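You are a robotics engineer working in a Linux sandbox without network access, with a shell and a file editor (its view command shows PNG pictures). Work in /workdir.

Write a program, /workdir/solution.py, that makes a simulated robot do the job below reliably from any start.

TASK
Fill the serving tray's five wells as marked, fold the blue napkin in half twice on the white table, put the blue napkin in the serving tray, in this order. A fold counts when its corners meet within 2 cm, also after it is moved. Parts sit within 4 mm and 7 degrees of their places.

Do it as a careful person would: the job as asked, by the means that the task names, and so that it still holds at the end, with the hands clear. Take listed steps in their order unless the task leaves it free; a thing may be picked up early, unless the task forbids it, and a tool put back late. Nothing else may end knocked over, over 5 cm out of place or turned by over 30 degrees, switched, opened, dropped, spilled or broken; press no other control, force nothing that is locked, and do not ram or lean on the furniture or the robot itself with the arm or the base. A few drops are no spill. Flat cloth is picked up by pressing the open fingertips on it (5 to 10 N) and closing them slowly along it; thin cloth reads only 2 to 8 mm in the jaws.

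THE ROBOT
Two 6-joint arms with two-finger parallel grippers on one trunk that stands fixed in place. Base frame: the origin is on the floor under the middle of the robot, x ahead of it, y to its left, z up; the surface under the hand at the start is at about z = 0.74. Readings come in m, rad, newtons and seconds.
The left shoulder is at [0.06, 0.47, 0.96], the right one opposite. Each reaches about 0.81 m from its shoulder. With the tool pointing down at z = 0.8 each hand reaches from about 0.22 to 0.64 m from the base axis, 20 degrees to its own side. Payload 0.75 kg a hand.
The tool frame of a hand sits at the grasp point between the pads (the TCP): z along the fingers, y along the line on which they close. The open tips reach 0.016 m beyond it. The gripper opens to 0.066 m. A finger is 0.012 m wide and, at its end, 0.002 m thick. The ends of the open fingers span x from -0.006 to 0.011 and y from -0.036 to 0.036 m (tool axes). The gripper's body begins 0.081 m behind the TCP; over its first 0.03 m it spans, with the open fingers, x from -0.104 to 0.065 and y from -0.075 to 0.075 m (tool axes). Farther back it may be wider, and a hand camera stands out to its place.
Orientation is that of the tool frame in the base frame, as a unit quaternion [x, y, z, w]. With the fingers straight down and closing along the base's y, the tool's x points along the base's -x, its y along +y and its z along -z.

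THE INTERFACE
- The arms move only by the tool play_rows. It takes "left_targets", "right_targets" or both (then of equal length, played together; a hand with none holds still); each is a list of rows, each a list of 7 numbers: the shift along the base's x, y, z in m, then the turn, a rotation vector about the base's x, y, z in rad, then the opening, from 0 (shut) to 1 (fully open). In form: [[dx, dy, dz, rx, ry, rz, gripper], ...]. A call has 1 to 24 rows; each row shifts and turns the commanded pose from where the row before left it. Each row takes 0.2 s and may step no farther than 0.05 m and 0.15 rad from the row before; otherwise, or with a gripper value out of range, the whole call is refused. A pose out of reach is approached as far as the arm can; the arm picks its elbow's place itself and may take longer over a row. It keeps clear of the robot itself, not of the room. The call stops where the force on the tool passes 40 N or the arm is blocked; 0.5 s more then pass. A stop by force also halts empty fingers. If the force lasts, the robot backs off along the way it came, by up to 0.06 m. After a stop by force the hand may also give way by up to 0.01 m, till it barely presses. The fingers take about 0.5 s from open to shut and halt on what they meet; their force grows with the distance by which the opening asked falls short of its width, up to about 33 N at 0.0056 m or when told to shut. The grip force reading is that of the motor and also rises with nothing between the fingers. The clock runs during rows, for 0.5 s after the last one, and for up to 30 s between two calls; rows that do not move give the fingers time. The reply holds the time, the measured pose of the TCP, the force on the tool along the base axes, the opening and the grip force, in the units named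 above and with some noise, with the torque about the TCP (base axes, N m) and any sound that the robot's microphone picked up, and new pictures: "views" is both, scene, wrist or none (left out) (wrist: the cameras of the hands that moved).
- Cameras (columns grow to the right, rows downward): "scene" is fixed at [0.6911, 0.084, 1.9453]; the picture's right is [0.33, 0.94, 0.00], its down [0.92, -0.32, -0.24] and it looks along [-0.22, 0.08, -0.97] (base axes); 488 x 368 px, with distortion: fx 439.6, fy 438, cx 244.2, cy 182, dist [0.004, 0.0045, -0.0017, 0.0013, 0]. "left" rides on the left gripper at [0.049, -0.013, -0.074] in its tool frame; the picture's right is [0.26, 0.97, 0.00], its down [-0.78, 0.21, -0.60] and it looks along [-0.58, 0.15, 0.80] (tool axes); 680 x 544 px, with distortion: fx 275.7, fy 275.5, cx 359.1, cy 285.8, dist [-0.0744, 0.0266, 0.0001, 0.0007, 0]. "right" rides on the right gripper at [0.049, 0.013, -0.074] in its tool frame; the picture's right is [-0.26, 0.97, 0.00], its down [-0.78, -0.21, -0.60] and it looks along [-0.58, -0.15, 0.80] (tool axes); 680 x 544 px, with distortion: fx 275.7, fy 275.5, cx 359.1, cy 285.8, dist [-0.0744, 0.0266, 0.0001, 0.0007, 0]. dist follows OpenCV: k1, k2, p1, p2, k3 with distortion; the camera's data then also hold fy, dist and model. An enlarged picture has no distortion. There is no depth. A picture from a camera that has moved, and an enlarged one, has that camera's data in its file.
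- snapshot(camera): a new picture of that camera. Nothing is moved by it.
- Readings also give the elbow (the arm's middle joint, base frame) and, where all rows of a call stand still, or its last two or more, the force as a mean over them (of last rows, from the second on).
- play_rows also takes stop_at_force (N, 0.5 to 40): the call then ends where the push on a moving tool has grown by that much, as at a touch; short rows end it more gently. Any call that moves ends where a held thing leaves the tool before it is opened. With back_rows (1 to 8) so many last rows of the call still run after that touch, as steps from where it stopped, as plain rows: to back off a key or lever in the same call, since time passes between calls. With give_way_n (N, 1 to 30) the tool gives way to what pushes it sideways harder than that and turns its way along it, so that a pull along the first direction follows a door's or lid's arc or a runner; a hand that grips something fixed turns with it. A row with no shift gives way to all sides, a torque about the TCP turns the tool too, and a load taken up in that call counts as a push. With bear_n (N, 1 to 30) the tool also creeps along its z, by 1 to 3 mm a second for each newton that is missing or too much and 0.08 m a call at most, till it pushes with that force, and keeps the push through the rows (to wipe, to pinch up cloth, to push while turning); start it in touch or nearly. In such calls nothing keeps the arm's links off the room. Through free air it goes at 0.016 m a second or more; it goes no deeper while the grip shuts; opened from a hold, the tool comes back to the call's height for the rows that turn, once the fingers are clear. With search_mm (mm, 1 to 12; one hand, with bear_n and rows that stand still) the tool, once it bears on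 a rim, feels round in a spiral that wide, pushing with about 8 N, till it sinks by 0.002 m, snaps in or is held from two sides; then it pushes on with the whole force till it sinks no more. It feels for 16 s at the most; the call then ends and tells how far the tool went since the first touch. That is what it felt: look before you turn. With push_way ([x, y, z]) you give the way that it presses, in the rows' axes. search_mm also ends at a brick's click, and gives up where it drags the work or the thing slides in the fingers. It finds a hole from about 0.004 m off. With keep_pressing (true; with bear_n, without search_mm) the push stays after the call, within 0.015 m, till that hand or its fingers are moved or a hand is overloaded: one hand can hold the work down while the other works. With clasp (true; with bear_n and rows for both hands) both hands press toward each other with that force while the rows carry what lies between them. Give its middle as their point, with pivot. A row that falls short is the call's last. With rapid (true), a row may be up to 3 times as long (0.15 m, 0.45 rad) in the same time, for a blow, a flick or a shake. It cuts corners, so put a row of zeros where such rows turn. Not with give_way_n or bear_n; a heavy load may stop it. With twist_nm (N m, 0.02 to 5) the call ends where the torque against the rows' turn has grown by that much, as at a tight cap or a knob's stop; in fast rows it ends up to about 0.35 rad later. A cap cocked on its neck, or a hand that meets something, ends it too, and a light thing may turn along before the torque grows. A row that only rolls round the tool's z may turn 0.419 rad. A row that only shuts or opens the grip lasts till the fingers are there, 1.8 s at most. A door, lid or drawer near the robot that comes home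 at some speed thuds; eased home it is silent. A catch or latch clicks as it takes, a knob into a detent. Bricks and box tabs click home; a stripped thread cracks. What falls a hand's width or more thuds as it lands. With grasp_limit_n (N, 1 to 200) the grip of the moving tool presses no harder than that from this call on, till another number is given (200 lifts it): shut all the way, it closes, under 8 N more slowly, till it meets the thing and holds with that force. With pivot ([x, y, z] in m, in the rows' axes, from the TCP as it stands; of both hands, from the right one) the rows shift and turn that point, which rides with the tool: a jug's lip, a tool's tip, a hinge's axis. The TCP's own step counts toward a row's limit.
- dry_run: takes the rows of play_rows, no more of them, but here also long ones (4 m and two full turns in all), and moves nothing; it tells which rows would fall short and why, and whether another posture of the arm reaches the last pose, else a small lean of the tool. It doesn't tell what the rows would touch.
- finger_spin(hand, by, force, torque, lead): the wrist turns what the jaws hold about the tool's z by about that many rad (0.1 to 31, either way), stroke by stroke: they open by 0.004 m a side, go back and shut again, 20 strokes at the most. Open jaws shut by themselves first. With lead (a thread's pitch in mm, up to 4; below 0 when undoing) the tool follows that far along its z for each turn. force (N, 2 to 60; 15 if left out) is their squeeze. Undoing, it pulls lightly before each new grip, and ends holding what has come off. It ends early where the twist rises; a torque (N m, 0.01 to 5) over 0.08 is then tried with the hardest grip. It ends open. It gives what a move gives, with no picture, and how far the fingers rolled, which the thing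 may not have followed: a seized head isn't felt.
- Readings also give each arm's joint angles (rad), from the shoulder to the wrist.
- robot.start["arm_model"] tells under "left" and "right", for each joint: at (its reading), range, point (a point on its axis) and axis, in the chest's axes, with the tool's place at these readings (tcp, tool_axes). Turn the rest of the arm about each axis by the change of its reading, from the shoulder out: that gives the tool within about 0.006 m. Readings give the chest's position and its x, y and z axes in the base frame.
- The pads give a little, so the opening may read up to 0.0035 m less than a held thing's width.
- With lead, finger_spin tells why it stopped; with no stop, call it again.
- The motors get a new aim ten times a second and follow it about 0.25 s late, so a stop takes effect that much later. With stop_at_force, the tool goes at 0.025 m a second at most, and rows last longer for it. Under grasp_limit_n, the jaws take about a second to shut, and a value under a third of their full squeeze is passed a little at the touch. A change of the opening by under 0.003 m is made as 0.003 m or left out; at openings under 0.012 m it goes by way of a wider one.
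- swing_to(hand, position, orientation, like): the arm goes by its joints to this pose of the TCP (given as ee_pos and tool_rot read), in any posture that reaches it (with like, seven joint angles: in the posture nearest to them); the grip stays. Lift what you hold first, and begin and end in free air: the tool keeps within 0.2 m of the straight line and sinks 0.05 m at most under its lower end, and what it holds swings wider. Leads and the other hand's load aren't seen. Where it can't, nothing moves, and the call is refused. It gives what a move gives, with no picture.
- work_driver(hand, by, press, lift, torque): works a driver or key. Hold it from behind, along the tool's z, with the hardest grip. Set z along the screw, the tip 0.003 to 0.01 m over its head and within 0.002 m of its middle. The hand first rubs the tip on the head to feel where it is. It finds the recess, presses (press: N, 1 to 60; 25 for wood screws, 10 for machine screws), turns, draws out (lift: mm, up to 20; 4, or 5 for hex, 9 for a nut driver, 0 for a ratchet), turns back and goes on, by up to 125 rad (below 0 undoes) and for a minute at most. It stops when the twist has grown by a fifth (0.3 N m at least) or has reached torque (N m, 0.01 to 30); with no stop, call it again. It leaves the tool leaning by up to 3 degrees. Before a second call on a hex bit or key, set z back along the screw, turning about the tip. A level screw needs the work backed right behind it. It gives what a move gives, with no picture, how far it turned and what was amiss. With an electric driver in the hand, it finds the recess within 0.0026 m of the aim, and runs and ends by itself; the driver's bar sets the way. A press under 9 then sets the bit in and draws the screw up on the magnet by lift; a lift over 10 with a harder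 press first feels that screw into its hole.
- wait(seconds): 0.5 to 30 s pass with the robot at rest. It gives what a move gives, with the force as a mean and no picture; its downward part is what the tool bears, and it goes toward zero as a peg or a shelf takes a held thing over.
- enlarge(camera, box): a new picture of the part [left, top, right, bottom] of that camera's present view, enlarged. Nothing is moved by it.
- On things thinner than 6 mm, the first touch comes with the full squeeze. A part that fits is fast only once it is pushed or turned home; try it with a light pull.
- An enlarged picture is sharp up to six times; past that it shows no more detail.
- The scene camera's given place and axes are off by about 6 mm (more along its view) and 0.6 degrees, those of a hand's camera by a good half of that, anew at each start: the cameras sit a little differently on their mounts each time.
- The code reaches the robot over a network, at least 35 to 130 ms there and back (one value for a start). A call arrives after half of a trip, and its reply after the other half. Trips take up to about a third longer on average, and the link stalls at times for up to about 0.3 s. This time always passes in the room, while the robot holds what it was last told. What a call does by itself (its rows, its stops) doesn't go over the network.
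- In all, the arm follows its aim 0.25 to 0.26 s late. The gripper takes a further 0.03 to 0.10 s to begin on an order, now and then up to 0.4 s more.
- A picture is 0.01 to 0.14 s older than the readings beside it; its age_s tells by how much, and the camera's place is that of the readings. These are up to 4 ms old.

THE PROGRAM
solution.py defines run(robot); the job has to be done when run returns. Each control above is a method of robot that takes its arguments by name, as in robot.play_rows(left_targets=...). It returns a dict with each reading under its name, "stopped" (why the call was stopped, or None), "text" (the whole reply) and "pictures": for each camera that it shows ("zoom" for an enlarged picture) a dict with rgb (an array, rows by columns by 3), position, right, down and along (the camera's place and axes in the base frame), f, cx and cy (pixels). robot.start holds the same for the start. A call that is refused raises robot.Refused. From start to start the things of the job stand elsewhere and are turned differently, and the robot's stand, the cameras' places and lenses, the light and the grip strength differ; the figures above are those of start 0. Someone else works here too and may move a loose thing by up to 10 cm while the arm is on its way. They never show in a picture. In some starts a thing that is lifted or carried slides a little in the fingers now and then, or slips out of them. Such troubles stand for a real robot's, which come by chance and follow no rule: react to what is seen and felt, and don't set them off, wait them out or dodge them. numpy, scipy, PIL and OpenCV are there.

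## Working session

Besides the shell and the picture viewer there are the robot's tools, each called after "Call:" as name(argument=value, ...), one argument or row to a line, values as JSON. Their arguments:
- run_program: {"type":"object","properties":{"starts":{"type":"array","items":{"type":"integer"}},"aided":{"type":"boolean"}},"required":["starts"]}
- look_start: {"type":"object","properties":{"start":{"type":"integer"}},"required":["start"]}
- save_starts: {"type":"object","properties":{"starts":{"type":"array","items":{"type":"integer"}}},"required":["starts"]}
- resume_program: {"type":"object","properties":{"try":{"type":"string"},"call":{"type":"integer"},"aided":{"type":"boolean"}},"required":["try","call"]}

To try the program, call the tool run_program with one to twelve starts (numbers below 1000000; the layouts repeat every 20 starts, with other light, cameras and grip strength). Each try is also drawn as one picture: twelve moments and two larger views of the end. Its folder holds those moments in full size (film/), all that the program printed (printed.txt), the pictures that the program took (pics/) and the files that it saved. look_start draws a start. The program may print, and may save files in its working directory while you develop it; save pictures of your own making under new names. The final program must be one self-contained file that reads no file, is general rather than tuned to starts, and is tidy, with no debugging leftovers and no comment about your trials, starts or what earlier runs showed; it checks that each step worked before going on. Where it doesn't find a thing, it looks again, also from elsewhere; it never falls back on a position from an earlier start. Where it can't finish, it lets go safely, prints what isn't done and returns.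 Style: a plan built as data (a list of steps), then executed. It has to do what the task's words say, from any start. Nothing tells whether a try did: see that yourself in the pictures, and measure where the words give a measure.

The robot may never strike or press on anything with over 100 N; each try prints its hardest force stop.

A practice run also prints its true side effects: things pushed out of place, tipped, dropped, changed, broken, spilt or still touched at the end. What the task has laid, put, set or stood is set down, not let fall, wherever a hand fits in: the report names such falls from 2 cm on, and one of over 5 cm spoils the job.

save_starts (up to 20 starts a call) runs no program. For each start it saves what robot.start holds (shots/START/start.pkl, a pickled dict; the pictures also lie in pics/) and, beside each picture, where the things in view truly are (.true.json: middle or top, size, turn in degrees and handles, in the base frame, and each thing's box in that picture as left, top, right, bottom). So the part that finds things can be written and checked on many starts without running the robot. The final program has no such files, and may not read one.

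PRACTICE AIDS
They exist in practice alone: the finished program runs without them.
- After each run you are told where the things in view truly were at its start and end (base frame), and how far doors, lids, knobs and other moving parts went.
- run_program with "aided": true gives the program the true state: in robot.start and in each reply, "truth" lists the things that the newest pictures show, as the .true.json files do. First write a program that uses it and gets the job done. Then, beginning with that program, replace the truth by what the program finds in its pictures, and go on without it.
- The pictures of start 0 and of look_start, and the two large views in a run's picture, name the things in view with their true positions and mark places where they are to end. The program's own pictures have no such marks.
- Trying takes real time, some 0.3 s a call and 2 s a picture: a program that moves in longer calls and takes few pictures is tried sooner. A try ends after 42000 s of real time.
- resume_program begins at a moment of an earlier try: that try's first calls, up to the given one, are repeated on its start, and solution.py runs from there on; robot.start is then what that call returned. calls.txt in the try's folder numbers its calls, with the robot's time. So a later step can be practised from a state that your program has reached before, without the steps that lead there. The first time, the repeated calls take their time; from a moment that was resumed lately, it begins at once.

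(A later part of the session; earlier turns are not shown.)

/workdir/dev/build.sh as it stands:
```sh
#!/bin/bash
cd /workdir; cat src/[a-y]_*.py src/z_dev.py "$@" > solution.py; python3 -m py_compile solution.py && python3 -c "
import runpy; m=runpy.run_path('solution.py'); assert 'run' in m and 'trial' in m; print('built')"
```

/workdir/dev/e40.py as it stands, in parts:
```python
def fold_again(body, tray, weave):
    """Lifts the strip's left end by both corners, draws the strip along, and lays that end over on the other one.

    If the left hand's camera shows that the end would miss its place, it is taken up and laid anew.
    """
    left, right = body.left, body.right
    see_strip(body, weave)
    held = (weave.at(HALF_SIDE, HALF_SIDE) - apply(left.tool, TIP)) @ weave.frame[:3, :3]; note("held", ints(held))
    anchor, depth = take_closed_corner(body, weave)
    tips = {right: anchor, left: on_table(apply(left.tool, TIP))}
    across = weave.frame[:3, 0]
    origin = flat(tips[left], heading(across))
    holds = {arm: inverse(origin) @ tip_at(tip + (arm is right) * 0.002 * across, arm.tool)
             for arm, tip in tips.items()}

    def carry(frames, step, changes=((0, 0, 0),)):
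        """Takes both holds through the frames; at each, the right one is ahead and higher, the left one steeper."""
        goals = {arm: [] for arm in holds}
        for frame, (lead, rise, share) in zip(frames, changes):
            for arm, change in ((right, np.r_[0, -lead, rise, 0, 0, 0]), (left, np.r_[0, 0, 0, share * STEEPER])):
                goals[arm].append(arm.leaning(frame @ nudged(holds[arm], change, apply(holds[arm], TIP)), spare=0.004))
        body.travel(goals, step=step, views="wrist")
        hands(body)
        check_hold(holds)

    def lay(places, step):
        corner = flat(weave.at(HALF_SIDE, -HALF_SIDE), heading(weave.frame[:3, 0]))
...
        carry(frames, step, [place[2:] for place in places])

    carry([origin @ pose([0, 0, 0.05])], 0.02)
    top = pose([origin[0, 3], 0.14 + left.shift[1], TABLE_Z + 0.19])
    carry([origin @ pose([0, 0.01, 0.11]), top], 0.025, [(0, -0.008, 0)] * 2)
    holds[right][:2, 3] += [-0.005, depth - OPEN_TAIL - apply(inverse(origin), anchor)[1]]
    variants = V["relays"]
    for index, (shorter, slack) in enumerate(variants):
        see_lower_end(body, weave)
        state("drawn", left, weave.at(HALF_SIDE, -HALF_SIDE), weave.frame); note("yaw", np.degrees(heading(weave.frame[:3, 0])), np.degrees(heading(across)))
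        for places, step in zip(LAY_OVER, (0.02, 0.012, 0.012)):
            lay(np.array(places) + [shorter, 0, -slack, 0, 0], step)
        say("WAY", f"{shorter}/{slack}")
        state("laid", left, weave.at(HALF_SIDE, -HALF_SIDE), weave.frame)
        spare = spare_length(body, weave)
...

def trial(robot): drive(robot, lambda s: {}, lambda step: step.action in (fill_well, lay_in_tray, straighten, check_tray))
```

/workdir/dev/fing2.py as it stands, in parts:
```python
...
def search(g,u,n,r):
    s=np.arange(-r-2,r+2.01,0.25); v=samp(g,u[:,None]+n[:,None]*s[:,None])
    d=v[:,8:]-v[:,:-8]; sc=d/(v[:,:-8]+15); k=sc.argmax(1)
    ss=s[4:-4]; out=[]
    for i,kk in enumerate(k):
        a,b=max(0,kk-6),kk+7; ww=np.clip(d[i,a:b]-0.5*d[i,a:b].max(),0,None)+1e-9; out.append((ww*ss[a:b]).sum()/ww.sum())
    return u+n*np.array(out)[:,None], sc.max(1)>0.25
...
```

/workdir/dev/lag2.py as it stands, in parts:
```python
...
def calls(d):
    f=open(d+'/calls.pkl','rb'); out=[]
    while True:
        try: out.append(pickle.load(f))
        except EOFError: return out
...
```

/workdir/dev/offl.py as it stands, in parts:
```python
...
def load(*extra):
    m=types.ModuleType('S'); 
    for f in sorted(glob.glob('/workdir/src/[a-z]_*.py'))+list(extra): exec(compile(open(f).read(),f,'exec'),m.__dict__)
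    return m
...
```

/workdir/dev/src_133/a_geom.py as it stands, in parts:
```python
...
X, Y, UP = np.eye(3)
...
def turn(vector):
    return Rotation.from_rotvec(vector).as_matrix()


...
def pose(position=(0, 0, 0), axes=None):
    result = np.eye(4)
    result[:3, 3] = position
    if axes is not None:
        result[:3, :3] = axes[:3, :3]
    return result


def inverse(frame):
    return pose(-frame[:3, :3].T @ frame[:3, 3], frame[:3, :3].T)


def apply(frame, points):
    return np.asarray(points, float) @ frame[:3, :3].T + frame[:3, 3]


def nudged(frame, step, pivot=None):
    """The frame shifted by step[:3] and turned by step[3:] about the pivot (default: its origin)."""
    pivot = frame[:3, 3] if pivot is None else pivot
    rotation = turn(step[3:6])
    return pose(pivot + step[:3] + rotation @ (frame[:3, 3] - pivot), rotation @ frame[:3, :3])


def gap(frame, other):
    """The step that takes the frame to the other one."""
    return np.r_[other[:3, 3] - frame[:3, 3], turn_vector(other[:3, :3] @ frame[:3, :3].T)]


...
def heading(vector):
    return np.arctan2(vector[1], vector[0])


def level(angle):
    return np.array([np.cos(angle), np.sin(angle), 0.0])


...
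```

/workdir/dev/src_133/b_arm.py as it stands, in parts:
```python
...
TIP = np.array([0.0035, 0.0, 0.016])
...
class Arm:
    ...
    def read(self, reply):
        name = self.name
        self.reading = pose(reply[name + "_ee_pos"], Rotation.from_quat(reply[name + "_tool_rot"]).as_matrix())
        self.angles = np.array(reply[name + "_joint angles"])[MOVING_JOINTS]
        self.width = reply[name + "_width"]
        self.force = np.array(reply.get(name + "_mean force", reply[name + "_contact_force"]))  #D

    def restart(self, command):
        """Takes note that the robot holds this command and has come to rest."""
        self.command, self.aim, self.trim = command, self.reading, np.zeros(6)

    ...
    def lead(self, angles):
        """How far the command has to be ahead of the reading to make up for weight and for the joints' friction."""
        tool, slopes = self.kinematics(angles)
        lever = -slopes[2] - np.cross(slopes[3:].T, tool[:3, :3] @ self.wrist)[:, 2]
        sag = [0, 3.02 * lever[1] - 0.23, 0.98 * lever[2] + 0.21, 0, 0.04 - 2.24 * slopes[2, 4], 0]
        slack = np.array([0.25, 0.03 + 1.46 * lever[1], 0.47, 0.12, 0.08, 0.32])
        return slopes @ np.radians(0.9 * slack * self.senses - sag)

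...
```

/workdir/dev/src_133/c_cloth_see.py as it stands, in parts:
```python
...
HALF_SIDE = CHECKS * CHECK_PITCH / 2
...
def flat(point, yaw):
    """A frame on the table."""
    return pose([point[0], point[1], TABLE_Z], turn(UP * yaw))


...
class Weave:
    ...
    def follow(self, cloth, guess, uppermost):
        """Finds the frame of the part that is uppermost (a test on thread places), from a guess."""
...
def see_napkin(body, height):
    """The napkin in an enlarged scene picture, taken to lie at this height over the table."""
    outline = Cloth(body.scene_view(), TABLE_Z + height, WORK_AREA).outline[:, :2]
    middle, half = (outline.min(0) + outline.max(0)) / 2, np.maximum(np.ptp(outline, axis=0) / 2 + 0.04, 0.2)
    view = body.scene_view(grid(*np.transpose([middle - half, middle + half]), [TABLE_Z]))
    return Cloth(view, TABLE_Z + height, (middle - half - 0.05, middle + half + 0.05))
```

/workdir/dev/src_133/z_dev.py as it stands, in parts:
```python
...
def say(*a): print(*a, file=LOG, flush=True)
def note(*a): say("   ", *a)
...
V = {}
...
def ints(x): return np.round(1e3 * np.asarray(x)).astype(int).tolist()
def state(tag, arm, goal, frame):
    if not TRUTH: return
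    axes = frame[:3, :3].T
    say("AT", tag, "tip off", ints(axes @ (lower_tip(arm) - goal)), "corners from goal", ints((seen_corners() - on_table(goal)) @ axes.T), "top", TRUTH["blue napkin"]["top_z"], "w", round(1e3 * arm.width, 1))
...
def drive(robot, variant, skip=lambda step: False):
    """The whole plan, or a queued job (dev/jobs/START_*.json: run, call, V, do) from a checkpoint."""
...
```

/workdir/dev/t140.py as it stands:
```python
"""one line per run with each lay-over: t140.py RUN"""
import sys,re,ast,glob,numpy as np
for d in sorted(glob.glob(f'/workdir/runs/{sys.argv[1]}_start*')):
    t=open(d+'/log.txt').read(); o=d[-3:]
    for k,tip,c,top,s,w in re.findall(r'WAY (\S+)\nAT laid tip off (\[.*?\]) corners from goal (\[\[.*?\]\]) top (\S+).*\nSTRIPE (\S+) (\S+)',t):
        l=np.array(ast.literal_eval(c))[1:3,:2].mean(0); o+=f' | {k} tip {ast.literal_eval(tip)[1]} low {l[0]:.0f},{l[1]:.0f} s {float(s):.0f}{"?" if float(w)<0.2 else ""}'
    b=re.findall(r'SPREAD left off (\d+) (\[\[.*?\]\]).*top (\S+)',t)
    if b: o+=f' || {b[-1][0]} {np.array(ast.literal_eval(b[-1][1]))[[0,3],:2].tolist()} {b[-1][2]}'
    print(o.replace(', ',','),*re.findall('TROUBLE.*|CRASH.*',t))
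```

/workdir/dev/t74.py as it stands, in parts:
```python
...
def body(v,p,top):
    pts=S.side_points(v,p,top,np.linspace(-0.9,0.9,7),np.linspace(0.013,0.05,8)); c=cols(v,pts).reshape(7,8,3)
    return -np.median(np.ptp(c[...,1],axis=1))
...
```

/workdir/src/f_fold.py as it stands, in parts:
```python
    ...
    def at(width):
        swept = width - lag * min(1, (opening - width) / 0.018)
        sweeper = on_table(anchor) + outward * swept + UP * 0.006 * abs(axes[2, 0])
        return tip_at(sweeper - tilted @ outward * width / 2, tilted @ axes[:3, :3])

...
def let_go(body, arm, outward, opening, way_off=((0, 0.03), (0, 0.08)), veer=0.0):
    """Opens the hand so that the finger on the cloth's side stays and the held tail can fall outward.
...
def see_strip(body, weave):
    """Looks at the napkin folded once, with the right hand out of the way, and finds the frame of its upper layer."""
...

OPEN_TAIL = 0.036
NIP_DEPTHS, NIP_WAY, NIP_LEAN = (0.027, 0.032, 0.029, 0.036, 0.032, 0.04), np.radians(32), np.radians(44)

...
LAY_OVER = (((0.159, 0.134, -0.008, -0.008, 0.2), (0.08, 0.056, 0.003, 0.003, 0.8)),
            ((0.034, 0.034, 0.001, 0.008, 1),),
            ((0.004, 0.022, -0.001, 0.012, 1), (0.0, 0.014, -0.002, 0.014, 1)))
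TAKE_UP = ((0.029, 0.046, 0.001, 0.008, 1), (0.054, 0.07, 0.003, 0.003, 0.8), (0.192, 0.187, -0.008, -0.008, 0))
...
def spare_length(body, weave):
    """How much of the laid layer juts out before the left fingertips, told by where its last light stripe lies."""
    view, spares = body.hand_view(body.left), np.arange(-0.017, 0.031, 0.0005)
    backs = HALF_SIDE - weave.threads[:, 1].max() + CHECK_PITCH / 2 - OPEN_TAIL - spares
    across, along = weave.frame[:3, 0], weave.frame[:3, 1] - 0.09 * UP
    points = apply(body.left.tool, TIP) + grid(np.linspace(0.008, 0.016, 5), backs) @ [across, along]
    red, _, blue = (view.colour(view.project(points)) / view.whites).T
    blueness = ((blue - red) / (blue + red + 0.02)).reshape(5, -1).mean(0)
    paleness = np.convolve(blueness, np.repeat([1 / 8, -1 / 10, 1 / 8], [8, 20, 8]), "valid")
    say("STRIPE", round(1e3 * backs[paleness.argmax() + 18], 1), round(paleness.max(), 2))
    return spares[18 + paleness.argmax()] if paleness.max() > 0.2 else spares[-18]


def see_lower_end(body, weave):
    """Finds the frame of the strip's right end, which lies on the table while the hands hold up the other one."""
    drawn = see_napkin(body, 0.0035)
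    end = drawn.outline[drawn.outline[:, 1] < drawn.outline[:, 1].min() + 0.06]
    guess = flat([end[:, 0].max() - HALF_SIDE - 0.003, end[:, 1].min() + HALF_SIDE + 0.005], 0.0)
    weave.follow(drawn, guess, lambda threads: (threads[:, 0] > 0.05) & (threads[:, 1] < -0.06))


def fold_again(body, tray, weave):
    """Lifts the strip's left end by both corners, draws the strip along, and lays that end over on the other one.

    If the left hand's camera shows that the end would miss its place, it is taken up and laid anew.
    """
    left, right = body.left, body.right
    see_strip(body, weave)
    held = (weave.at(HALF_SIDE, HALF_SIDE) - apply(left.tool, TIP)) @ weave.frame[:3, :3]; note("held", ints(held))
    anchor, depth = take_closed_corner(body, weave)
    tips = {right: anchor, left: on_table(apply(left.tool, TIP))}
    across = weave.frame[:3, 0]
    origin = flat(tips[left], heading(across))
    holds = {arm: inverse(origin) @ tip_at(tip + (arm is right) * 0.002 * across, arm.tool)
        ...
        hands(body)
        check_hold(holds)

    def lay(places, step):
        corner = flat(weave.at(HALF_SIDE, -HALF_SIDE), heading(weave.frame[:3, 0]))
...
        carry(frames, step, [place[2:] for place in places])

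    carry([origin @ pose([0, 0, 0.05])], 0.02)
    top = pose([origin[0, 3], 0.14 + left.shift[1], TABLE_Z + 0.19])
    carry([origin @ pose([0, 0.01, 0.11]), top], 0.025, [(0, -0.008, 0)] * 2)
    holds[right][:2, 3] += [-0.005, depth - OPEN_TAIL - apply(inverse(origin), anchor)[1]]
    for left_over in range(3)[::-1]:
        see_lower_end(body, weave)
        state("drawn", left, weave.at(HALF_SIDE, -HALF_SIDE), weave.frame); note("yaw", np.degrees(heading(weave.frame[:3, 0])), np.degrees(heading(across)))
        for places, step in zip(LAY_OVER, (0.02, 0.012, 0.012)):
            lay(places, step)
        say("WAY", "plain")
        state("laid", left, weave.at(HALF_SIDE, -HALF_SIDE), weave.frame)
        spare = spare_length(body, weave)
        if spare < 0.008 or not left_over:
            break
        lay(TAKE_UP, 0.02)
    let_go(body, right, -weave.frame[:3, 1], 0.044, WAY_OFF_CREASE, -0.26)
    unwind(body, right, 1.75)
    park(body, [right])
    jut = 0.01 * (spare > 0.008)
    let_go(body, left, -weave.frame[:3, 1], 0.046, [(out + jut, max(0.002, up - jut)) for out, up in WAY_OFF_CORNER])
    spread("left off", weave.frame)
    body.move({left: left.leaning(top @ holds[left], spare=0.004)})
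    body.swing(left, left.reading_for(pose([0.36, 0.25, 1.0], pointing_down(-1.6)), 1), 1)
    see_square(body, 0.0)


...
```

```bash
cd /workdir && python3 - <<'E'
import json
t=open('dev/e40.py').read()
f=t[:t.index('def trial')].replace('def fold_again','def from_top')
a=f.index('    see_strip(body, weave)'); b=f.index('    def carry')
f=f[:a]+'''    for arm in (left, right):
        arm.read(body.robot.start); arm.senses = np.zeros(6); arm.restart(nudged(arm.reading, arm.lead(arm.angles))); arm.opening = 0.0
    held = np.array([0.034, 0.027]); across = level(np.radians(-0.4))
    top = pose(apply(left.tool, TIP) + [0.0014, 0.0004, 0.0026])
    holds = {left: inverse(top) @ pose([0.0014, 0.0004, 0.0026]) @ left.tool, right: inverse(top) @ pose([-0.0024, 0.0059, 0.0102]) @ right.tool}
    holds[right][:2, 3] += [-0.005, V["dy"]]
    note("holds", ints(apply(holds[right], TIP)), ints(apply(holds[left], TIP)))

'''+f[b:]
a=f.index('    carry([origin @ pose([0, 0, 0.05])]'); b=f.index('    variants = V')
f=f[:a]+f[b:]
f+='''
def see_lower_end(body, weave):
    drawn = see_napkin(body, 0.0035)
    yaw = V.get("yaw", 0.09)
    end = drawn.outline @ turn(UP * yaw)
    end = end[end[:, 1] < end[:, 1].min() + 0.06]
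    guess = flat(turn(UP * yaw) @ [end[:, 0].max() - HALF_SIDE - 0.002, end[:, 1].min() + HALF_SIDE + 0.002, 0], yaw)
    weave.follow(drawn, guess, lambda threads: (threads[:, 0] > 0.05) & (threads[:, 1] < -0.06))
    note("guess off", ints(gap(guess, weave.frame)))
    V["yaw"] = heading(weave.frame[:3, 0])
def trial(robot): drive(robot, lambda s: {}, lambda step: step.action in (fill_well, lay_in_tray, straighten, check_tray))
'''
open('dev/e41.py','w').write(f)
json.dump(dict(run=132,call=60,until=9,do="from_top",V=dict(dy=-0.009,relays=[[0,0],[0,0.014],[0.012,0.012],[0,0.014]])),open('dev/jobs/552_b.json','w'))
E
grep -n "^def flat" -A4 src/a_geom.py; grep -n "^def turn(" -A3 src/a_geom.py; grep -n "def travel" -A22 src/b_arm.py; dev/build.sh dev/e41.py; python3 - <<'E'
import pickle,numpy as np
f=open('/workdir/runs/132_start552/calls.pkl','rb'); L=[]
while True:
    try: L.append(pickle.load(f))
    except EOFError: break
for i in (72,75,76,77):
    n,k,r=L[i]; print(i+1,n,np.round(1e3*np.array(k['right_targets'])[:,:3].sum(0),1),np.round(1e3*np.array(k['left_targets'])[:,:3].sum(0),1))
E
```

```text
20:def turn(vector):
21-    return Rotation.from_rotvec(vector).as_matrix()
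22-
23-
400:    def travel(self, goals, openings=None, **options):
401-        """Moves through free air and notes how far each arm fell short."""
402-        stopped = self.move(goals, openings, rest=1, **options)
403-        if stopped:
404-            raise Trouble(f"an arm was stopped on its way ({stopped})")
405-        for arm in goals:
406-            arm.correct()
407-
408-    def ease(self, arm, point, target, step=0.006, **options):
409-        """Brings a point of the tool's frame to a target near by, with the shoulder's lift and the wrist alone.
410-
411-        The tool tilts a little, but no stiff joint has to turn back against its friction.
412-        """
413-        angles, start, shift = arm.angles_for(arm.aim), apply(arm.aim, point), target - apply(arm.aim_tool, point)
414-        shares = np.linspace(0, 1, int(np.linalg.norm(shift) / step) + 2)[1:]
415-        way = [arm.bring(angles, [1, 3, 4], point, start + share * shift) for share in shares]
416-        stopped = self.play({arm: way + way[-1:]}, **options)
417-        arm.correct()
418-        return stopped
419-
420-    def hand_view(self, arm):
421-        """What the hand camera shows now."""
422-        if arm.name not in self.pictures:
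built
73 play_rows [ -1.   85.5 124.6] [ -3.1  96.3 136.7]
76 play_rows [  -2.7 -114.5 -122.5] [  -2.1 -107.8 -135.8]
77 play_rows [  0.1 -38.8 -16.5] [  4.1 -46.6 -20.8]
78 play_rows [  0.7 -33.1 -25.2] [  3.6 -35.  -18.2]
```

```bash
cd /workdir && sed -i 's/"dy": -0.009/"dy": -0.0005/' dev/jobs/552_b.json && cat dev/jobs/552_b.json && sed -i 's/held = np.array(\[0.034, 0.027\])/held = np.array([0.032, 0.027])/' dev/e41.py && dev/build.sh dev/e41.py
```

```text
{"run": 132, "call": 60, "until": 9, "do": "from_top", "V": {"dy": -0.0005, "relays": [[0, 0], [0, 0.014], [0.012, 0.012], [0, 0.014]]}}built
```

Call:
resume_program(
  try="132_start552",
  call=73,
  aided=true,
)

```text
start 552: the program ran to its end; ended at 205 s after 33 calls; force stops 0; side effects: none; picture: runs/135_start552/film.png
truly, at the start (base frame, m): serving tray middle [0.477, 0.351, 0.756], turned -92.0 degrees; juice glass middle [0.464, 0.266, 0.786], turned -92.0 degrees; green dip pot middle [0.37, 0.315, 0.769], turned -92.0 degrees; yellow butter pot middle [0.374, 0.415, 0.767], turned -92.0 degrees; white salt shaker middle [0.47, 0.446, 0.773], turned -92.0 degrees; black pepper shaker middle [0.467, 0.361, 0.773], turned -92.0 degrees; blue napkin middle [0.453, -0.127, 0.74], its own corners [[0.232, 0.016, 0.741], [0.311, -0.338, 0.741], [0.664, -0.266, 0.741], [0.585, 0.088, 0.741]], 100% lying open; white table top [0.52, 0.08, 0.74], turned -90.0 degrees; serving tray top [0.435, 0.353, 0.746], turned -92.0 degrees
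truly, at the end (base frame, m): serving tray middle [0.477, 0.351, 0.756], turned -92.0 degrees; juice glass middle [0.464, 0.266, 0.786], turned -92.0 degrees; green dip pot middle [0.37, 0.315, 0.769], turned -92.0 degrees; yellow butter pot middle [0.374, 0.415, 0.767], turned -92.0 degrees; white salt shaker middle [0.47, 0.446, 0.773], turned -92.0 degrees; black pepper shaker middle [0.467, 0.361, 0.773], turned -92.0 degrees; blue napkin middle [0.417, 0.037, 0.744], its own corners [[0.532, -0.014, 0.743], [0.519, -0.019, 0.741], [0.522, -0.021, 0.742], [0.521, -0.026, 0.742]], 26% lying open; white table top [0.52, 0.08, 0.74], turned -90.0 degrees; serving tray top [0.435, 0.353, 0.746], turned -92.0 degrees; yellow screw cap middle [0.28, -0.543, 0.757], turned 0.0 degrees; red screw cap middle [0.28, -0.478, 0.757], turned 0.0 degrees; blue screw cap middle [0.28, -0.608, 0.757], turned 0.0 degrees; white dripper middle [0.355, -0.503, 0.76], turned 0.0 degrees; white dripper middle [0.355, -0.551, 0.76], turned 0.0 degrees; white dripper middle [0.355, -0.599, 0.76], turned 0.0 degrees; dripper stand middle [0.355, -0.575, 0.748], turned -90.0 degrees
```

```bash
cd /workdir && cp dev/solution_133.py solution.py; grep -v "^\[" runs/135_start552/log.txt | cut -c1-190 | tail -48
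```

```text
    holds [-124, -8, -1] [0, 0, 0]
    guess off [2, -1, 3, 0, 0, 7]
AT drawn tip off [-20, 214, 187] corners from goal [[11, 240, 202], [-3, 6, 1], [-1, 1, 2], [3, 234, 204]] top 0.945 w 1.9
    yaw 5.549401376448988 -0.4
    hands 52 [-120, -25, -13] [-134.  -30.    4.] [-70.  23.  90.]
    hands 45 [-121, -23, 1] [-146.  -30.   18.] [-89.  20. 109.]
    hands 39 [-122, -18, 8] [-152.  -32.   25.] [-107.   19.  126.]
WAY 0/0
AT laid tip off [-27, 37, 17] corners from goal [[-7, 66, 35], [1, 7, 1], [3, 4, 2], [-8, 52, 40]] top 0.781 w 1.9
STRIPE 18.9 0.18
    hands 52 [-120, -13, -18] [-125.  -48.   -6.] [-35.  52.  52.]
    guess off [1, -1, 3, 0, 0, 17]
AT drawn tip off [-27, 218, 189] corners from goal [[1, 248, 202], [-4, 5, 1], [0, 1, 2], [-4, 239, 207]] top 0.947 w 1.9
    yaw 6.534754947105672 -0.4
    hands 40 [-123, -12, -12] [-133.  -28.    2.] [-63.  25.  84.]
    hands 41 [-123, -13, 1] [-144.  -28.   15.] [-83.  21. 103.]
    hands 32 [-124, -5, 11] [-149.  -30.   23.] [-100.   19.  119.]
WAY 0/0.014
AT laid tip off [-29, 37, 16] corners from goal [[-4, 63, 37], [-1, 10, 1], [2, 6, 2], [-9, 53, 38]] top 0.779 w 1.9
STRIPE 26.9 0.14
    hands 51 [-122, -7, -18] [-123.  -47.   -8.] [-35.  52.  51.]
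    guess off [2, -1, 3, 0, 0, 6]
AT drawn tip off [-25, 216, 189] corners from goal [[2, 247, 202], [-3, 5, 1], [-1, 2, 2], [-3, 238, 206]] top 0.947 w 1.9
    yaw 6.893501722589032 -0.4
    hands 43 [-123, -16, -13] [-127.  -27.   -5.] [-59.  27.  81.]
    hands 39 [-122, -13, 1] [-139.  -25.    8.] [-74.  23.  95.]
    hands 35 [-123, -10, 10] [-144.  -26.   16.] [-91.  20. 111.]
WAY 0.012/0.012
AT laid tip off [-28, 49, 15] corners from goal [[-4, 75, 36], [1, 10, 1], [4, 7, 2], [-9, 64, 38]] top 0.778 w 1.9
STRIPE 27.9 0.15
    hands 60 [-121, -11, -18] [-123.  -48.  -10.] [-38.  49.  56.]
    guess off [1, -1, 3, 0, 0, 18]
AT drawn tip off [-27, 213, 189] corners from goal [[2, 244, 202], [-3, 4, 1], [0, 2, 2], [-4, 235, 206]] top 0.948 w 1.9
    yaw 7.948989214995955 -0.4
    hands 42 [-121, -15, -12] [-126.  -26.   -6.] [-58.  27.  78.]
    hands 41 [-123, -15, 0] [-137.  -24.    7.] [-73.  21.  93.]
    hands 33 [-124, -8, 9] [-143.  -25.   16.] [-89.  19. 109.]
WAY 0/0.014
AT laid tip off [-29, 36, 17] corners from goal [[-5, 62, 38], [-2, 8, 1], [1, 6, 2], [-10, 53, 40]] top 0.78 w 1.9
STRIPE 26.9 0.17
    NAPKIN opened [[509, 34, 778], [519, -19, 741], [522, -21, 742], [505, 23, 780]] 0.78 0.26 d03 d12 d01 d23 d02 d13 12 4 65 61 67 59
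    wrist [-70.9  29.2  98.9]
    hands 63 [-105, -73, 72] [-143.  -25.   16.] [-71.  29.  99.]
    NAPKIN opened [[532, -14, 743], [519, -19, 741], [522, -21, 742], [521, -26, 742]] 0.766 0.26 d03 d12 d01 d23 d02 d13 16 4 14 5 12 7
    wrist [-162.6  -42.1   41.6]
    hands 416 [-263, -449, 134] [-163.  -42.   42.] [-2. 80.  6.]
SPREAD left off 16 [[12, 4, 3], [-1, 1, 1], [1, -1, 2], [0, -6, 2]] at [521, -3] top 0.766 0.26
    square [187, 181]
```

```bash
cd /workdir && python3 - <<'E'
import glob,re
for d in sorted(glob.glob('runs/1[23]*_start*')):
    try: t=open(d+'/log.txt').read()
    except OSError: continue
    s=re.findall(r'STRIPE (\S+) (\S+)',t); b=re.findall(r'SPREAD left off (\d+) \[\[(-?\d+), (-?\d+).*\[(-?\d+), (-?\d+), \d+\]\]',t)
    if s and (len(s)>1 or float(s[0][1])<0.3 or float(s[0][0])<28): print(d[5:],' '.join(f'{a}({c})' for a,c in s),b)
E
```

```text
124_start548 (np.float64(27.0),(0.54)) (np.float64(30.5),(0.56)) (np.float64(32.0),(0.43)) [('13', '10', '-7', '-2', '-7')]
124_start549 (np.float64(18.0),(0.4)) (np.float64(19.0),(0.65)) (np.float64(30.0),(0.49)) [('13', '12', '-5', '0', '-6')]
124_start550 (np.float64(26.0),(0.51)) (np.float64(28.5),(0.58)) (np.float64(32.5),(0.42)) [('12', '11', '1', '-2', '0')]
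124_start551 (np.float64(24.0),(0.48)) (np.float64(29.0),(0.6)) (np.float64(32.0),(0.44)) [('11', '9', '-2', '-2', '-2')]
124_start552 (np.float64(16.5),(0.36)) (np.float64(14.5),(0.39)) (np.float64(9.5),(0.3)) [('22', '12', '-17', '0', '-18')]
124_start553 (np.float64(18.0),(0.37)) (np.float64(14.0),(0.53)) (np.float64(10.5),(0.34)) [('20', '6', '-17', '1', '-17')]
124_start554 (np.float64(25.5),(0.58)) (np.float64(29.0),(0.66)) (np.float64(33.0),(0.53)) [('14', '13', '-2', '1', '-3')]
124_start555 (np.float64(23.5),(0.5)) (np.float64(26.0),(0.63)) (np.float64(31.5),(0.53)) [('14', '12', '-6', '-2', '-7')]
124_start556 (np.float64(16.5),(0.34)) (np.float64(17.0),(0.59)) (np.float64(28.0),(0.24)) [('15', '11', '-5', '-4', '-11')]
124_start557 (np.float64(16.5),(0.32)) (np.float64(17.0),(0.56)) (np.float64(30.0),(0.36)) [('15', '9', '-11', '-2', '-14')]
124_start562 (np.float64(51.0),(0.53)) (np.float64(13.5),(0.45)) (np.float64(16.5),(0.51)) [('24', '12', '-19', '-2', '-22')]
124_start567 (np.float64(51.0),(0.39)) (np.float64(12.5),(0.35)) (np.float64(12.5),(0.47)) [('22', '13', '-16', '3', '-17')]
125_start552 10.0(0.34) 40.5(0.13) 25.5(0.43) 13.0(0.08) [('17', '13', '-10', '1', '-16')]
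127_start567 12.0(0.23) 47.0(0.16) 30.0(0.5) 12.0(0.22) [('18', '10', '-12', '1', '-15')]
128_start562 14.5(0.31) 15.0(0.24) [('14', '8', '-6', '-4', '-11')]
129_start554 15.9(0.56) 30.9(0.51) [('11', '6', '-5', '-4', '-8')]
129_start557 15.9(0.39) 16.4(0.4) 15.4(0.39) [('29', '4', '-23', '-8', '-26')]
129_start560 14.9(0.29) 14.9(0.23) 14.9(0.29) [('18', '8', '-14', '1', '-15')]
130_start551 16.9(0.43) 21.4(0.04) 14.9(0.06) [('16', '1', '-14', '-2', '-14')]
130_start552 16.4(0.45) 18.9(0.03) 28.9(0.05) [('17', '9', '-13', '-2', '-16')]
130_start562 16.9(0.27) 17.9(0.06) 21.9(0.06) [('18', '8', '-12', '-1', '-17')]
130_start565 15.4(0.4) 18.9(0.06) [('17', '8', '-9', '-3', '-16')]
131_start551 30.9(0.46) 31.4(0.45) 31.4(0.45) 31.4(0.44) [('11', '9', '-4', '-3', '-4')]
131_start552 31.4(0.51) 32.4(0.47) 31.4(0.48) 31.9(0.44) [('13', '7', '1', '-6', '-1')]
131_start553 31.9(0.41) 32.4(0.4) 16.9(0.56) 17.4(0.52) [('20', '6', '-18', '-2', '-17')]
131_start554 31.4(0.46) 27.9(0.47) 16.4(0.51) 16.9(0.53) [('17', '12', '-11', '2', '-11')]
131_start557 32.4(0.34) 28.9(0.34) 26.9(0.44) 27.4(0.4) [('13', '7', '-10', '-2', '-11')]
131_start560 30.9(0.49) 31.4(0.5) 31.4(0.48) 30.9(0.45) [('11', '9', '0', '-2', '-2')]
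131_start562 32.9(0.38) 25.4(0.49) 27.4(0.52) 27.9(0.56) [('16', '7', '-12', '-5', '-13')]
131_start565 30.4(0.42) 30.9(0.41) 29.9(0.47) 30.4(0.43) [('11', '5', '1', '-5', '-1')]
131_start567 32.4(0.45) 31.4(0.48) 31.4(0.44) 32.9(0.5) [('13', '13', '-1', '0', '-5')]
132_start552 20.4(0.25) 18.9(0.24) 17.9(0.24) [('23', '11', '-1', '-2', '-19')]
134_start552 32.4(0.19) 31.4(0.21) 32.4(0.17) []
135_start552 18.9(0.18) 26.9(0.14) 27.9(0.15) 26.9(0.17) [('16', '12', '4', '0', '-6')]
```

```bash
cd /workdir && python3 - <<'E'
import glob,re,collections,numpy as np
Y=[];F=collections.defaultdict(list)
for d in sorted(glob.glob('runs/1[0123]*_start*')):
    try: t=open(d+'/log.txt').read()
    except OSError: continue
    m=re.search(r'yaw (\S+) (\S+)',t)
    if m: Y.append((float(m[1]),float(m[2])))
    m=re.search(r'FINAL seated \d margins (\[.*?\]) (\[.*?\]) sides .* off (\[.*?\]) turn (\S+)',t)
    if m: F[int(d.split('start')[1])%20].append((int(m[4]),min(eval(m[1])+eval(m[2]))))
Y=np.array(Y); print(len(Y),np.percentile(Y[:,0],[0,5,50,95,100]).round(1),np.percentile(Y[:,0]-Y[:,1],[0,5,50,95,100]).round(1))
for k in sorted(F): print(k,F[k])
E
```

```text
112 [ 1.4  3.6  6.6  8.9 11.1] [ 1.6  2.5  5.4  7.5 10. ]
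1 [(-6, 11), (-3, 17), (9, 12)]
2 [(4, 19)]
4 [(-3, 21)]
5 [(2, 13), (5, 7), (-10, 5)]
7 [(-11, -13), (-15, -8), (0, 21), (5, 6), (-7, 10)]
8 [(0, 18), (2, 25), (2, 17), (2, 20), (-1, 25), (8, 8)]
9 [(3, 20), (-4, 10), (3, 16), (5, 12), (1, 19), (-3, 17), (5, 7)]
10 [(4, 7), (2, 15), (-2, 20)]
14 [(-2, 14), (-7, 2), (1, 17), (3, 17), (-4, 15), (-4, 15), (-4, 12), (3, 12), (2, 21), (-7, 2), (-3, 8)]
15 [(-2, 7), (4, 1), (-25, 4)]
16 [(1, 21)]
17 [(8, 0), (1, 8), (0, 7), (-2, 19)]
18 [(-2, 16), (7, 11), (3, 5)]
```

```bash
cd /workdir && python3 - <<'E'
p='src/f_fold.py'; t=open(p).read()
a=t.index('def see_lower_end'); b=t.index('def fold_again')
t=t[:a]+'''def see_lower_end(body, weave, yaw):
    """Finds the frame of the strip's right end, which lies turned by about yaw while the hands hold up the other."""
    drawn, axes = see_napkin(body, 0.0035), turn(UP * yaw)
    outline = drawn.outline @ axes
    end = outline[outline[:, 1] < outline[:, 1].min() + 0.06]
    guess = flat(axes @ [end[:, 0].max() - HALF_SIDE - 0.001, end[:, 1].min() + HALF_SIDE + 0.003, 0], yaw)
    weave.follow(drawn, guess, lambda threads: (threads[:, 0] > 0.05) & (threads[:, 1] < -0.06))


'''+t[b:]
t=t.replace('if paleness.max() > 0.2 else','if paleness.max() > 0.11 else')
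t=t.replace('''    If the left hand's camera shows that the end would miss its place, it is taken up and laid anew.
''','''    If the left hand's camera shows that the end would overshoot, it is taken up and laid anew with more slack.
''')
a=t.index('    for left_over in range(3)[::-1]:\n        see_lower_end'); b=t.index('    let_go(body, right, -weave')
t=t[:a]+'''    see_lower_end(body, weave, heading(across) + 0.09)
    if lay_over() > LONGEST_SPARE:
        lay(TAKE_UP, 0.02)
        see_lower_end(body, weave, heading(weave.frame[:3, 0]))
        holds[right][1, 3] += 0.014
        lay_over()
'''+t[b:]
t=t.replace('''    if lay_over() > LONGEST_SPARE:
''','''    spare = lay_over()
    if spare > LONGEST_SPARE:
''').replace('''        lay_over()
    let_go''','''        spare = lay_over()
    let_go''')
t=t.replace('''    carry([origin @ pose([0, 0, 0.05])], 0.02)
''','''    def lay_over():
        state("drawn", left, weave.at(HALF_SIDE, -HALF_SIDE), weave.frame); note("yaw", np.degrees(heading(weave.frame[:3, 0])), np.degrees(heading(across)))
        for places, step in zip(LAY_OVER, (0.02, 0.012, 0.012)):
            lay(places, step)
        say("WAY", "plain")
        state("laid", left, weave.at(HALF_SIDE, -HALF_SIDE), weave.frame)
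        return spare_length(body, weave)

    carry([origin @ pose([0, 0, 0.05])], 0.02)
''')
t=t.replace('jut = 0.01 * (spare > 0.008)','jut = 0.01 * (spare > LONGEST_SPARE)').replace('OPEN_TAIL = 0.036\n','OPEN_TAIL, LONGEST_SPARE = 0.036, 0.008\n')
open(p,'w').write(t)
open('dev/e42.py','w').write('''
_spare = spare_length
def spare_length(body, weave):
    s = _spare(body, weave); V["n"] = V.get("n", 0) + 1
    return 0.02 if V["n"] == 1 else s
def trial(robot): drive(robot, lambda s: {}, lambda step: step.action in (fill_well, lay_in_tray, straighten, check_tray))
''')
E
sed -n '/^def fold_again/,/^def see_square/p' src/f_fold.py | tail -42 | cut -c1-130; dev/build.sh dev/e42.py
```

```text
            for arm, change in ((right, np.r_[0, -lead, rise, 0, 0, 0]), (left, np.r_[0, 0, 0, share * STEEPER])):
                goals[arm].append(arm.leaning(frame @ nudged(holds[arm], change, apply(holds[arm], TIP)), spare=0.004))
        body.travel(goals, step=step, views="wrist")
        hands(body)
        check_hold(holds)

    def lay(places, step):
        corner = flat(weave.at(HALF_SIDE, -HALF_SIDE), heading(weave.frame[:3, 0]))
        frames = [corner @ pose([0.003 - held[0], OPEN_TAIL + back, height]) for back, height, *_ in places]
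        carry(frames, step, [place[2:] for place in places])

    def lay_over():
        state("drawn", left, weave.at(HALF_SIDE, -HALF_SIDE), weave.frame); note("yaw", np.degrees(heading(weave.frame[:3, 0])), n
        for places, step in zip(LAY_OVER, (0.02, 0.012, 0.012)):
            lay(places, step)
        say("WAY", "plain")
        state("laid", left, weave.at(HALF_SIDE, -HALF_SIDE), weave.frame)
        return spare_length(body, weave)

    carry([origin @ pose([0, 0, 0.05])], 0.02)
    top = pose([origin[0, 3], 0.14 + left.shift[1], TABLE_Z + 0.19])
    carry([origin @ pose([0, 0.01, 0.11]), top], 0.025, [(0, -0.008, 0)] * 2)
    holds[right][:2, 3] += [-0.005, depth - OPEN_TAIL - apply(inverse(origin), anchor)[1]]
    see_lower_end(body, weave, heading(across) + 0.09)
    spare = lay_over()
    if spare > LONGEST_SPARE:
        lay(TAKE_UP, 0.02)
        see_lower_end(body, weave, heading(weave.frame[:3, 0]))
        holds[right][1, 3] += 0.014
        spare = lay_over()
    let_go(body, right, -weave.frame[:3, 1], 0.044, WAY_OFF_CREASE, -0.26)
    unwind(body, right, 1.75)
    park(body, [right])
    jut = 0.01 * (spare > LONGEST_SPARE)
    let_go(body, left, -weave.frame[:3, 1], 0.046, [(out + jut, max(0.002, up - jut)) for out, up in WAY_OFF_CORNER])
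    spread("left off", weave.frame)
    body.move({left: left.leaning(top @ holds[left], spare=0.004)})
    body.swing(left, left.reading_for(pose([0.36, 0.25, 1.0], pointing_down(-1.6)), 1), 1)
    see_square(body, 0.0)


def see_square(body, floor):
built
```

Call:
run_program(
  starts=[552,562,557,567,553,560],
  aided=true,
)

```text
start 552: the program ran to its end; ended at 131 s after 69 calls; force stops 0; side effects: none; picture: runs/136_start552/film.png
truly, at the start (base frame, m): serving tray middle [0.477, 0.351, 0.756], turned -92.0 degrees; juice glass middle [0.464, 0.266, 0.786], turned -92.0 degrees; green dip pot middle [0.37, 0.315, 0.769], turned -92.0 degrees; yellow butter pot middle [0.374, 0.415, 0.767], turned -92.0 degrees; white salt shaker middle [0.47, 0.446, 0.773], turned -92.0 degrees; black pepper shaker middle [0.467, 0.361, 0.773], turned -92.0 degrees; blue napkin middle [0.453, -0.127, 0.74], its own corners [[0.232, 0.016, 0.741], [0.311, -0.338, 0.741], [0.664, -0.266, 0.741], [0.585, 0.088, 0.741]], 100% lying open; white table top [0.52, 0.08, 0.74], turned -90.0 degrees; serving tray top [0.435, 0.353, 0.746], turned -92.0 degrees
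truly, at the end (base frame, m): serving tray middle [0.477, 0.351, 0.756], turned -92.0 degrees; juice glass middle [0.464, 0.266, 0.786], turned -92.0 degrees; green dip pot middle [0.37, 0.315, 0.769], turned -92.0 degrees; yellow butter pot middle [0.374, 0.415, 0.767], turned -92.0 degrees; white salt shaker middle [0.47, 0.446, 0.773], turned -92.0 degrees; black pepper shaker middle [0.467, 0.361, 0.773], turned -92.0 degrees; blue napkin middle [0.456, -0.002, 0.744], its own corners [[0.562, -0.072, 0.741], [0.552, -0.076, 0.741], [0.551, -0.078, 0.741], [0.55, -0.074, 0.742]], 27% lying open; white table top [0.52, 0.08, 0.74], turned -90.0 degrees; serving tray top [0.435, 0.353, 0.746], turned -92.0 degrees; yellow screw cap middle [0.28, -0.543, 0.757], turned 0.0 degrees; red screw cap middle [0.28, -0.478, 0.757], turned 0.0 degrees; blue screw cap middle [0.28, -0.608, 0.757], turned 0.0 degrees; white dripper middle [0.355, -0.503, 0.76], turned 0.0 degrees; white dripper middle [0.355, -0.551, 0.76], turned 0.0 degrees; white dripper middle [0.355, -0.599, 0.76], turned 0.0 degrees; dripper stand middle [0.355, -0.575, 0.748], turned -90.0 degrees

start 562: the program ran to its end; ended at 128 s after 69 calls; force stops 0; side effects: none; picture: runs/136_start562/film.png
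truly, at the start (base frame, m): serving tray middle [0.565, 0.343, 0.756], turned -88.0 degrees; juice glass middle [0.557, 0.258, 0.786], turned -88.0 degrees; green dip pot middle [0.461, 0.3, 0.769], turned -88.0 degrees; yellow butter pot middle [0.458, 0.4, 0.767], turned -88.0 degrees; white salt shaker middle [0.552, 0.438, 0.773], turned -88.0 degrees; black pepper shaker middle [0.554, 0.353, 0.773], turned -88.0 degrees; blue napkin middle [0.442, -0.074, 0.74], its own corners [[0.27, 0.125, 0.741], [0.247, -0.237, 0.741], [0.606, -0.266, 0.741], [0.628, 0.096, 0.741]], 100% lying open; white table top [0.52, 0.13, 0.74], turned -90.0 degrees; serving tray top [0.523, 0.342, 0.746], turned -88.0 degrees
truly, at the end (base frame, m): serving tray middle [0.565, 0.343, 0.756], turned -88.0 degrees; juice glass middle [0.557, 0.258, 0.786], turned -88.0 degrees; green dip pot middle [0.461, 0.3, 0.769], turned -88.0 degrees; yellow butter pot middle [0.458, 0.4, 0.767], turned -88.0 degrees; white salt shaker middle [0.552, 0.438, 0.773], turned -88.0 degrees; black pepper shaker middle [0.554, 0.353, 0.773], turned -88.0 degrees; blue napkin middle [0.481, 0.011, 0.744], its own corners [[0.571, -0.077, 0.741], [0.561, -0.075, 0.741], [0.56, -0.079, 0.741], [0.56, -0.079, 0.742]], 27% lying open; white table top [0.52, 0.13, 0.74], turned -90.0 degrees; serving tray top [0.523, 0.342, 0.746], turned -88.0 degrees; yellow screw cap middle [0.28, -0.493, 0.757], turned 0.0 degrees; blue screw cap middle [0.28, -0.558, 0.757], turned 0.0 degrees; red screw cap middle [0.28, -0.428, 0.757], turned 0.0 degrees; white dripper middle [0.355, -0.501, 0.76], turned 0.0 degrees; green screw cap middle [0.28, -0.623, 0.757], turned 0.0 degrees; white dripper middle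 [0.355, -0.549, 0.76], turned 0.0 degrees; white dripper middle [0.355, -0.453, 0.76], turned 0.0 degrees

start 557: the program ran to its end; ended at 153 s after 80 calls; force stops 0; side effects: none; picture: runs/136_start557/film.png
truly, at the start (base frame, m): serving tray middle [0.561, 0.351, 0.756], turned 78.0 degrees; juice glass middle [0.588, 0.432, 0.786], turned 78.0 degrees; green dip pot middle [0.672, 0.369, 0.769], turned 78.0 degrees; yellow butter pot middle [0.652, 0.271, 0.767], turned 78.0 degrees; white salt shaker middle [0.552, 0.256, 0.773], turned 78.0 degrees; black pepper shaker middle [0.569, 0.339, 0.773], turned 78.0 degrees; blue napkin middle [0.495, -0.02, 0.74], its own corners [[0.311, 0.169, 0.741], [0.309, -0.194, 0.741], [0.67, -0.203, 0.741], [0.672, 0.161, 0.741]], 100% lying open; white table top [0.57, 0.13, 0.74], turned -90.0 degrees; serving tray top [0.602, 0.343, 0.746], turned 78.0 degrees
truly, at the end (base frame, m): serving tray middle [0.561, 0.351, 0.756], turned 78.0 degrees; juice glass middle [0.588, 0.432, 0.786], turned 78.0 degrees; green dip pot middle [0.672, 0.369, 0.769], turned 78.0 degrees; yellow butter pot middle [0.652, 0.271, 0.767], turned 78.0 degrees; white salt shaker middle [0.552, 0.256, 0.773], turned 78.0 degrees; black pepper shaker middle [0.569, 0.339, 0.773], turned 78.0 degrees; blue napkin middle [0.471, 0.003, 0.744], its own corners [[0.579, -0.063, 0.741], [0.573, -0.061, 0.741], [0.572, -0.065, 0.741], [0.567, -0.067, 0.742]], 27% lying open; white table top [0.57, 0.13, 0.74], turned -90.0 degrees; serving tray top [0.602, 0.343, 0.746], turned 78.0 degrees; yellow screw cap middle [0.33, -0.493, 0.757], turned 0.0 degrees; blue screw cap middle [0.33, -0.558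, 0.757], turned 0.0 degrees; red screw cap middle [0.33, -0.428, 0.757], turned 0.0 degrees; green screw cap middle [0.33, -0.623, 0.757], turned 0.0 degrees; white dripper middle [0.405, -0.501, 0.76], turned 0.0 degrees; white dripper middle [0.405, -0.549, 0.76], turned 0.0 degrees; dripper stand middle [0.405, -0.525, 0.748], turned -90.0 degrees

start 567: the program ran to its end; ended at 132 s after 69 calls; force stops 0; side effects: none; picture: runs/136_start567/film.png
truly, at the start (base frame, m): serving tray middle [0.461, 0.385, 0.756], turned 177.0 degrees; juice glass middle [0.377, 0.399, 0.786], turned 177.0 degrees; green dip pot middle [0.427, 0.492, 0.769], turned 177.0 degrees; yellow butter pot middle [0.526, 0.487, 0.767], turned 177.0 degrees; white salt shaker middle [0.557, 0.39, 0.773], turned 177.0 degrees; black pepper shaker middle [0.472, 0.394, 0.773], turned 177.0 degrees; blue napkin middle [0.481, -0.078, 0.74], its own corners [[0.306, 0.119, 0.741], [0.288, -0.244, 0.741], [0.647, -0.268, 0.741], [0.665, 0.094, 0.741]], 100% lying open; white table top [0.57, 0.13, 0.74], turned -90.0 degrees; serving tray top [0.463, 0.426, 0.746], turned 177.0 degrees
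truly, at the end (base frame, m): serving tray middle [0.461, 0.385, 0.756], turned 177.0 degrees; juice glass middle [0.377, 0.399, 0.786], turned 177.0 degrees; green dip pot middle [0.427, 0.492, 0.769], turned 177.0 degrees; yellow butter pot middle [0.526, 0.487, 0.767], turned 177.0 degrees; white salt shaker middle [0.557, 0.39, 0.773], turned 177.0 degrees; black pepper shaker middle [0.472, 0.394, 0.773], turned 177.0 degrees; blue napkin middle [0.474, 0.005, 0.744], its own corners [[0.567, -0.081, 0.741], [0.555, -0.081, 0.741], [0.555, -0.082, 0.742], [0.556, -0.082, 0.743]], 28% lying open; white table top [0.57, 0.13, 0.74], turned -90.0 degrees; serving tray top [0.463, 0.426, 0.746], turned 177.0 degrees; yellow screw cap middle [0.33, -0.493, 0.757], turned 0.0 degrees; blue screw cap middle [0.33, -0.558, 0.757], turned 0.0 degrees; red screw cap middle [0.33, -0.428, 0.757], turned 0.0 degrees; green screw cap middle [0.33, -0.623, 0.757], turned 0.0 degrees; white dripper middle [0.405, -0.501, 0.76], turned 0.0 degrees; white dripper middle [0.405, -0.453, 0.76], turned 0.0 degrees; white dripper middle [0.405, -0.549, 0.76], turned 0.0 degrees

start 553: the program ran to its end; ended at 147 s after 69 calls; force stops 0; side effects: none; picture: runs/136_start553/film.png
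truly, at the start (base frame, m): serving tray middle [0.611, 0.399, 0.756], turned 2.0 degrees; juice glass middle [0.696, 0.392, 0.786], turned 2.0 degrees; green dip pot middle [0.655, 0.296, 0.769], turned 2.0 degrees; yellow butter pot middle [0.555, 0.292, 0.767], turned 2.0 degrees; white salt shaker middle [0.516, 0.385, 0.773], turned 2.0 degrees; black pepper shaker middle [0.601, 0.388, 0.773], turned 2.0 degrees; blue napkin middle [0.434, -0.015, 0.74], its own corners [[0.254, 0.178, 0.741], [0.245, -0.185, 0.741], [0.605, -0.201, 0.741], [0.614, 0.162, 0.741]], 100% lying open; white table top [0.52, 0.18, 0.74], turned -90.0 degrees; serving tray top [0.612, 0.357, 0.746], turned 2.0 degrees; red screw cap middle [0.28, -0.378, 0.757], turned 0.0 degrees; white dripper middle [0.355, -0.403, 0.76], turned 0.0 degrees
truly, at the end (base frame, m): serving tray middle [0.611, 0.399, 0.756], turned 2.0 degrees; juice glass middle [0.696, 0.392, 0.786], turned 2.0 degrees; green dip pot middle [0.655, 0.296, 0.769], turned 2.0 degrees; yellow butter pot middle [0.555, 0.292, 0.767], turned 2.0 degrees; white salt shaker middle [0.516, 0.385, 0.773], turned 2.0 degrees; black pepper shaker middle [0.601, 0.388, 0.773], turned 2.0 degrees; blue napkin middle [0.482, 0.007, 0.744], its own corners [[0.574, -0.079, 0.742], [0.565, -0.077, 0.741], [0.564, -0.082, 0.741], [0.567, -0.08, 0.742]], 27% lying open; white table top [0.52, 0.18, 0.74], turned -90.0 degrees; serving tray top [0.612, 0.357, 0.746], turned 2.0 degrees; blue screw cap middle [0.28, -0.508, 0.757], turned 0.0 degrees; yellow screw cap middle [0.28, -0.443, 0.757], turned 0.0 degrees; green screw cap middle [0.28, -0.573, 0.757], turned 0.0 degrees; white dripper middle [0.355, -0.499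, 0.76], turned 0.0 degrees; white dripper middle [0.355, -0.547, 0.76], turned 0.0 degrees; white dripper middle [0.355, -0.451, 0.76], turned 0.0 degrees; red screw cap middle [0.28, -0.378, 0.757], turned 0.0 degrees

start 560: the program ran to its end; ended at 141 s after 72 calls; force stops 0; side effects: none; picture: runs/136_start560/film.png
truly, at the start (base frame, m): serving tray middle [0.568, 0.34, 0.756], turned 86.0 degrees; juice glass middle [0.585, 0.424, 0.786], turned 86.0 degrees; green dip pot middle [0.676, 0.372, 0.769], turned 86.0 degrees; yellow butter pot middle [0.668, 0.272, 0.767], turned 86.0 degrees; white salt shaker middle [0.571, 0.245, 0.773], turned 86.0 degrees; black pepper shaker middle [0.578, 0.329, 0.773], turned 86.0 degrees; blue napkin middle [0.445, -0.02, 0.74], its own corners [[0.261, 0.169, 0.741], [0.259, -0.194, 0.741], [0.62, -0.203, 0.741], [0.622, 0.161, 0.741]], 100% lying open; white table top [0.52, 0.13, 0.74], turned -90.0 degrees; serving tray top [0.61, 0.337, 0.746], turned 86.0 degrees
truly, at the end (base frame, m): serving tray middle [0.568, 0.34, 0.756], turned 86.0 degrees; juice glass middle [0.585, 0.424, 0.786], turned 86.0 degrees; green dip pot middle [0.676, 0.372, 0.769], turned 86.0 degrees; yellow butter pot middle [0.668, 0.272, 0.767], turned 86.0 degrees; white salt shaker middle [0.571, 0.245, 0.773], turned 86.0 degrees; black pepper shaker middle [0.578, 0.329, 0.773], turned 86.0 degrees; blue napkin middle [0.463, -0.005, 0.744], its own corners [[0.572, -0.063, 0.741], [0.566, -0.07, 0.741], [0.567, -0.072, 0.742], [0.561, -0.067, 0.743]], 27% lying open; white table top [0.52, 0.13, 0.74], turned -90.0 degrees; serving tray top [0.61, 0.337, 0.746], turned 86.0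 degrees; yellow screw cap middle [0.28, -0.493, 0.757], turned 0.0 degrees; blue screw cap middle [0.28, -0.558, 0.757], turned 0.0 degrees; red screw cap middle [0.28, -0.428, 0.757], turned 0.0 degrees; white dripper middle [0.355, -0.501, 0.76], turned 0.0 degrees; white dripper middle [0.355, -0.549, 0.76], turned 0.0 degrees; white dripper middle [0.355, -0.453, 0.76], turned 0.0 degrees; green screw cap middle [0.28, -0.623, 0.757], turned 0.0 degrees
```

```bash
cd /workdir && cp dev/solution_133.py solution.py; python3 dev/t140.py 136; grep -h "square" runs/136_start*/log.txt
```

```text
552 | plain tip 36 low 6,2 s 32 | plain tip 38 low 2,2 s 32 || 13 [[11,4],[-1,3]] 0.765
553 | plain tip 37 low 4,-2 s 31 | plain tip 38 low -0,0 s 32 || 11 [[10,1],[3,-1]] 0.768
557 | plain tip 37 low 8,1 s 32 | plain tip 36 low 3,0 s 33 || 13 [[7,-1],[-6,-3]] 0.765
560 | plain tip 37 low 8,0 s 32 | plain tip 38 low 6,0 s 32 || 12 [[6,7],[-5,5]] 0.764
562 | plain tip 36 low 2,2 s 33 | plain tip 36 low 0,1 s 33 || 11 [[11,0],[0,-2]] 0.766
567 | plain tip 37 low 0,-0 s 31 | plain tip 37 low -1,-1 s 31 || 12 [[12,1],[1,0]] 0.765
    square [188, 185]
    square [189, 182]
    square [188, 185]
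    square [190, 188]
    square [190, 188]
    square [189, 183]
```

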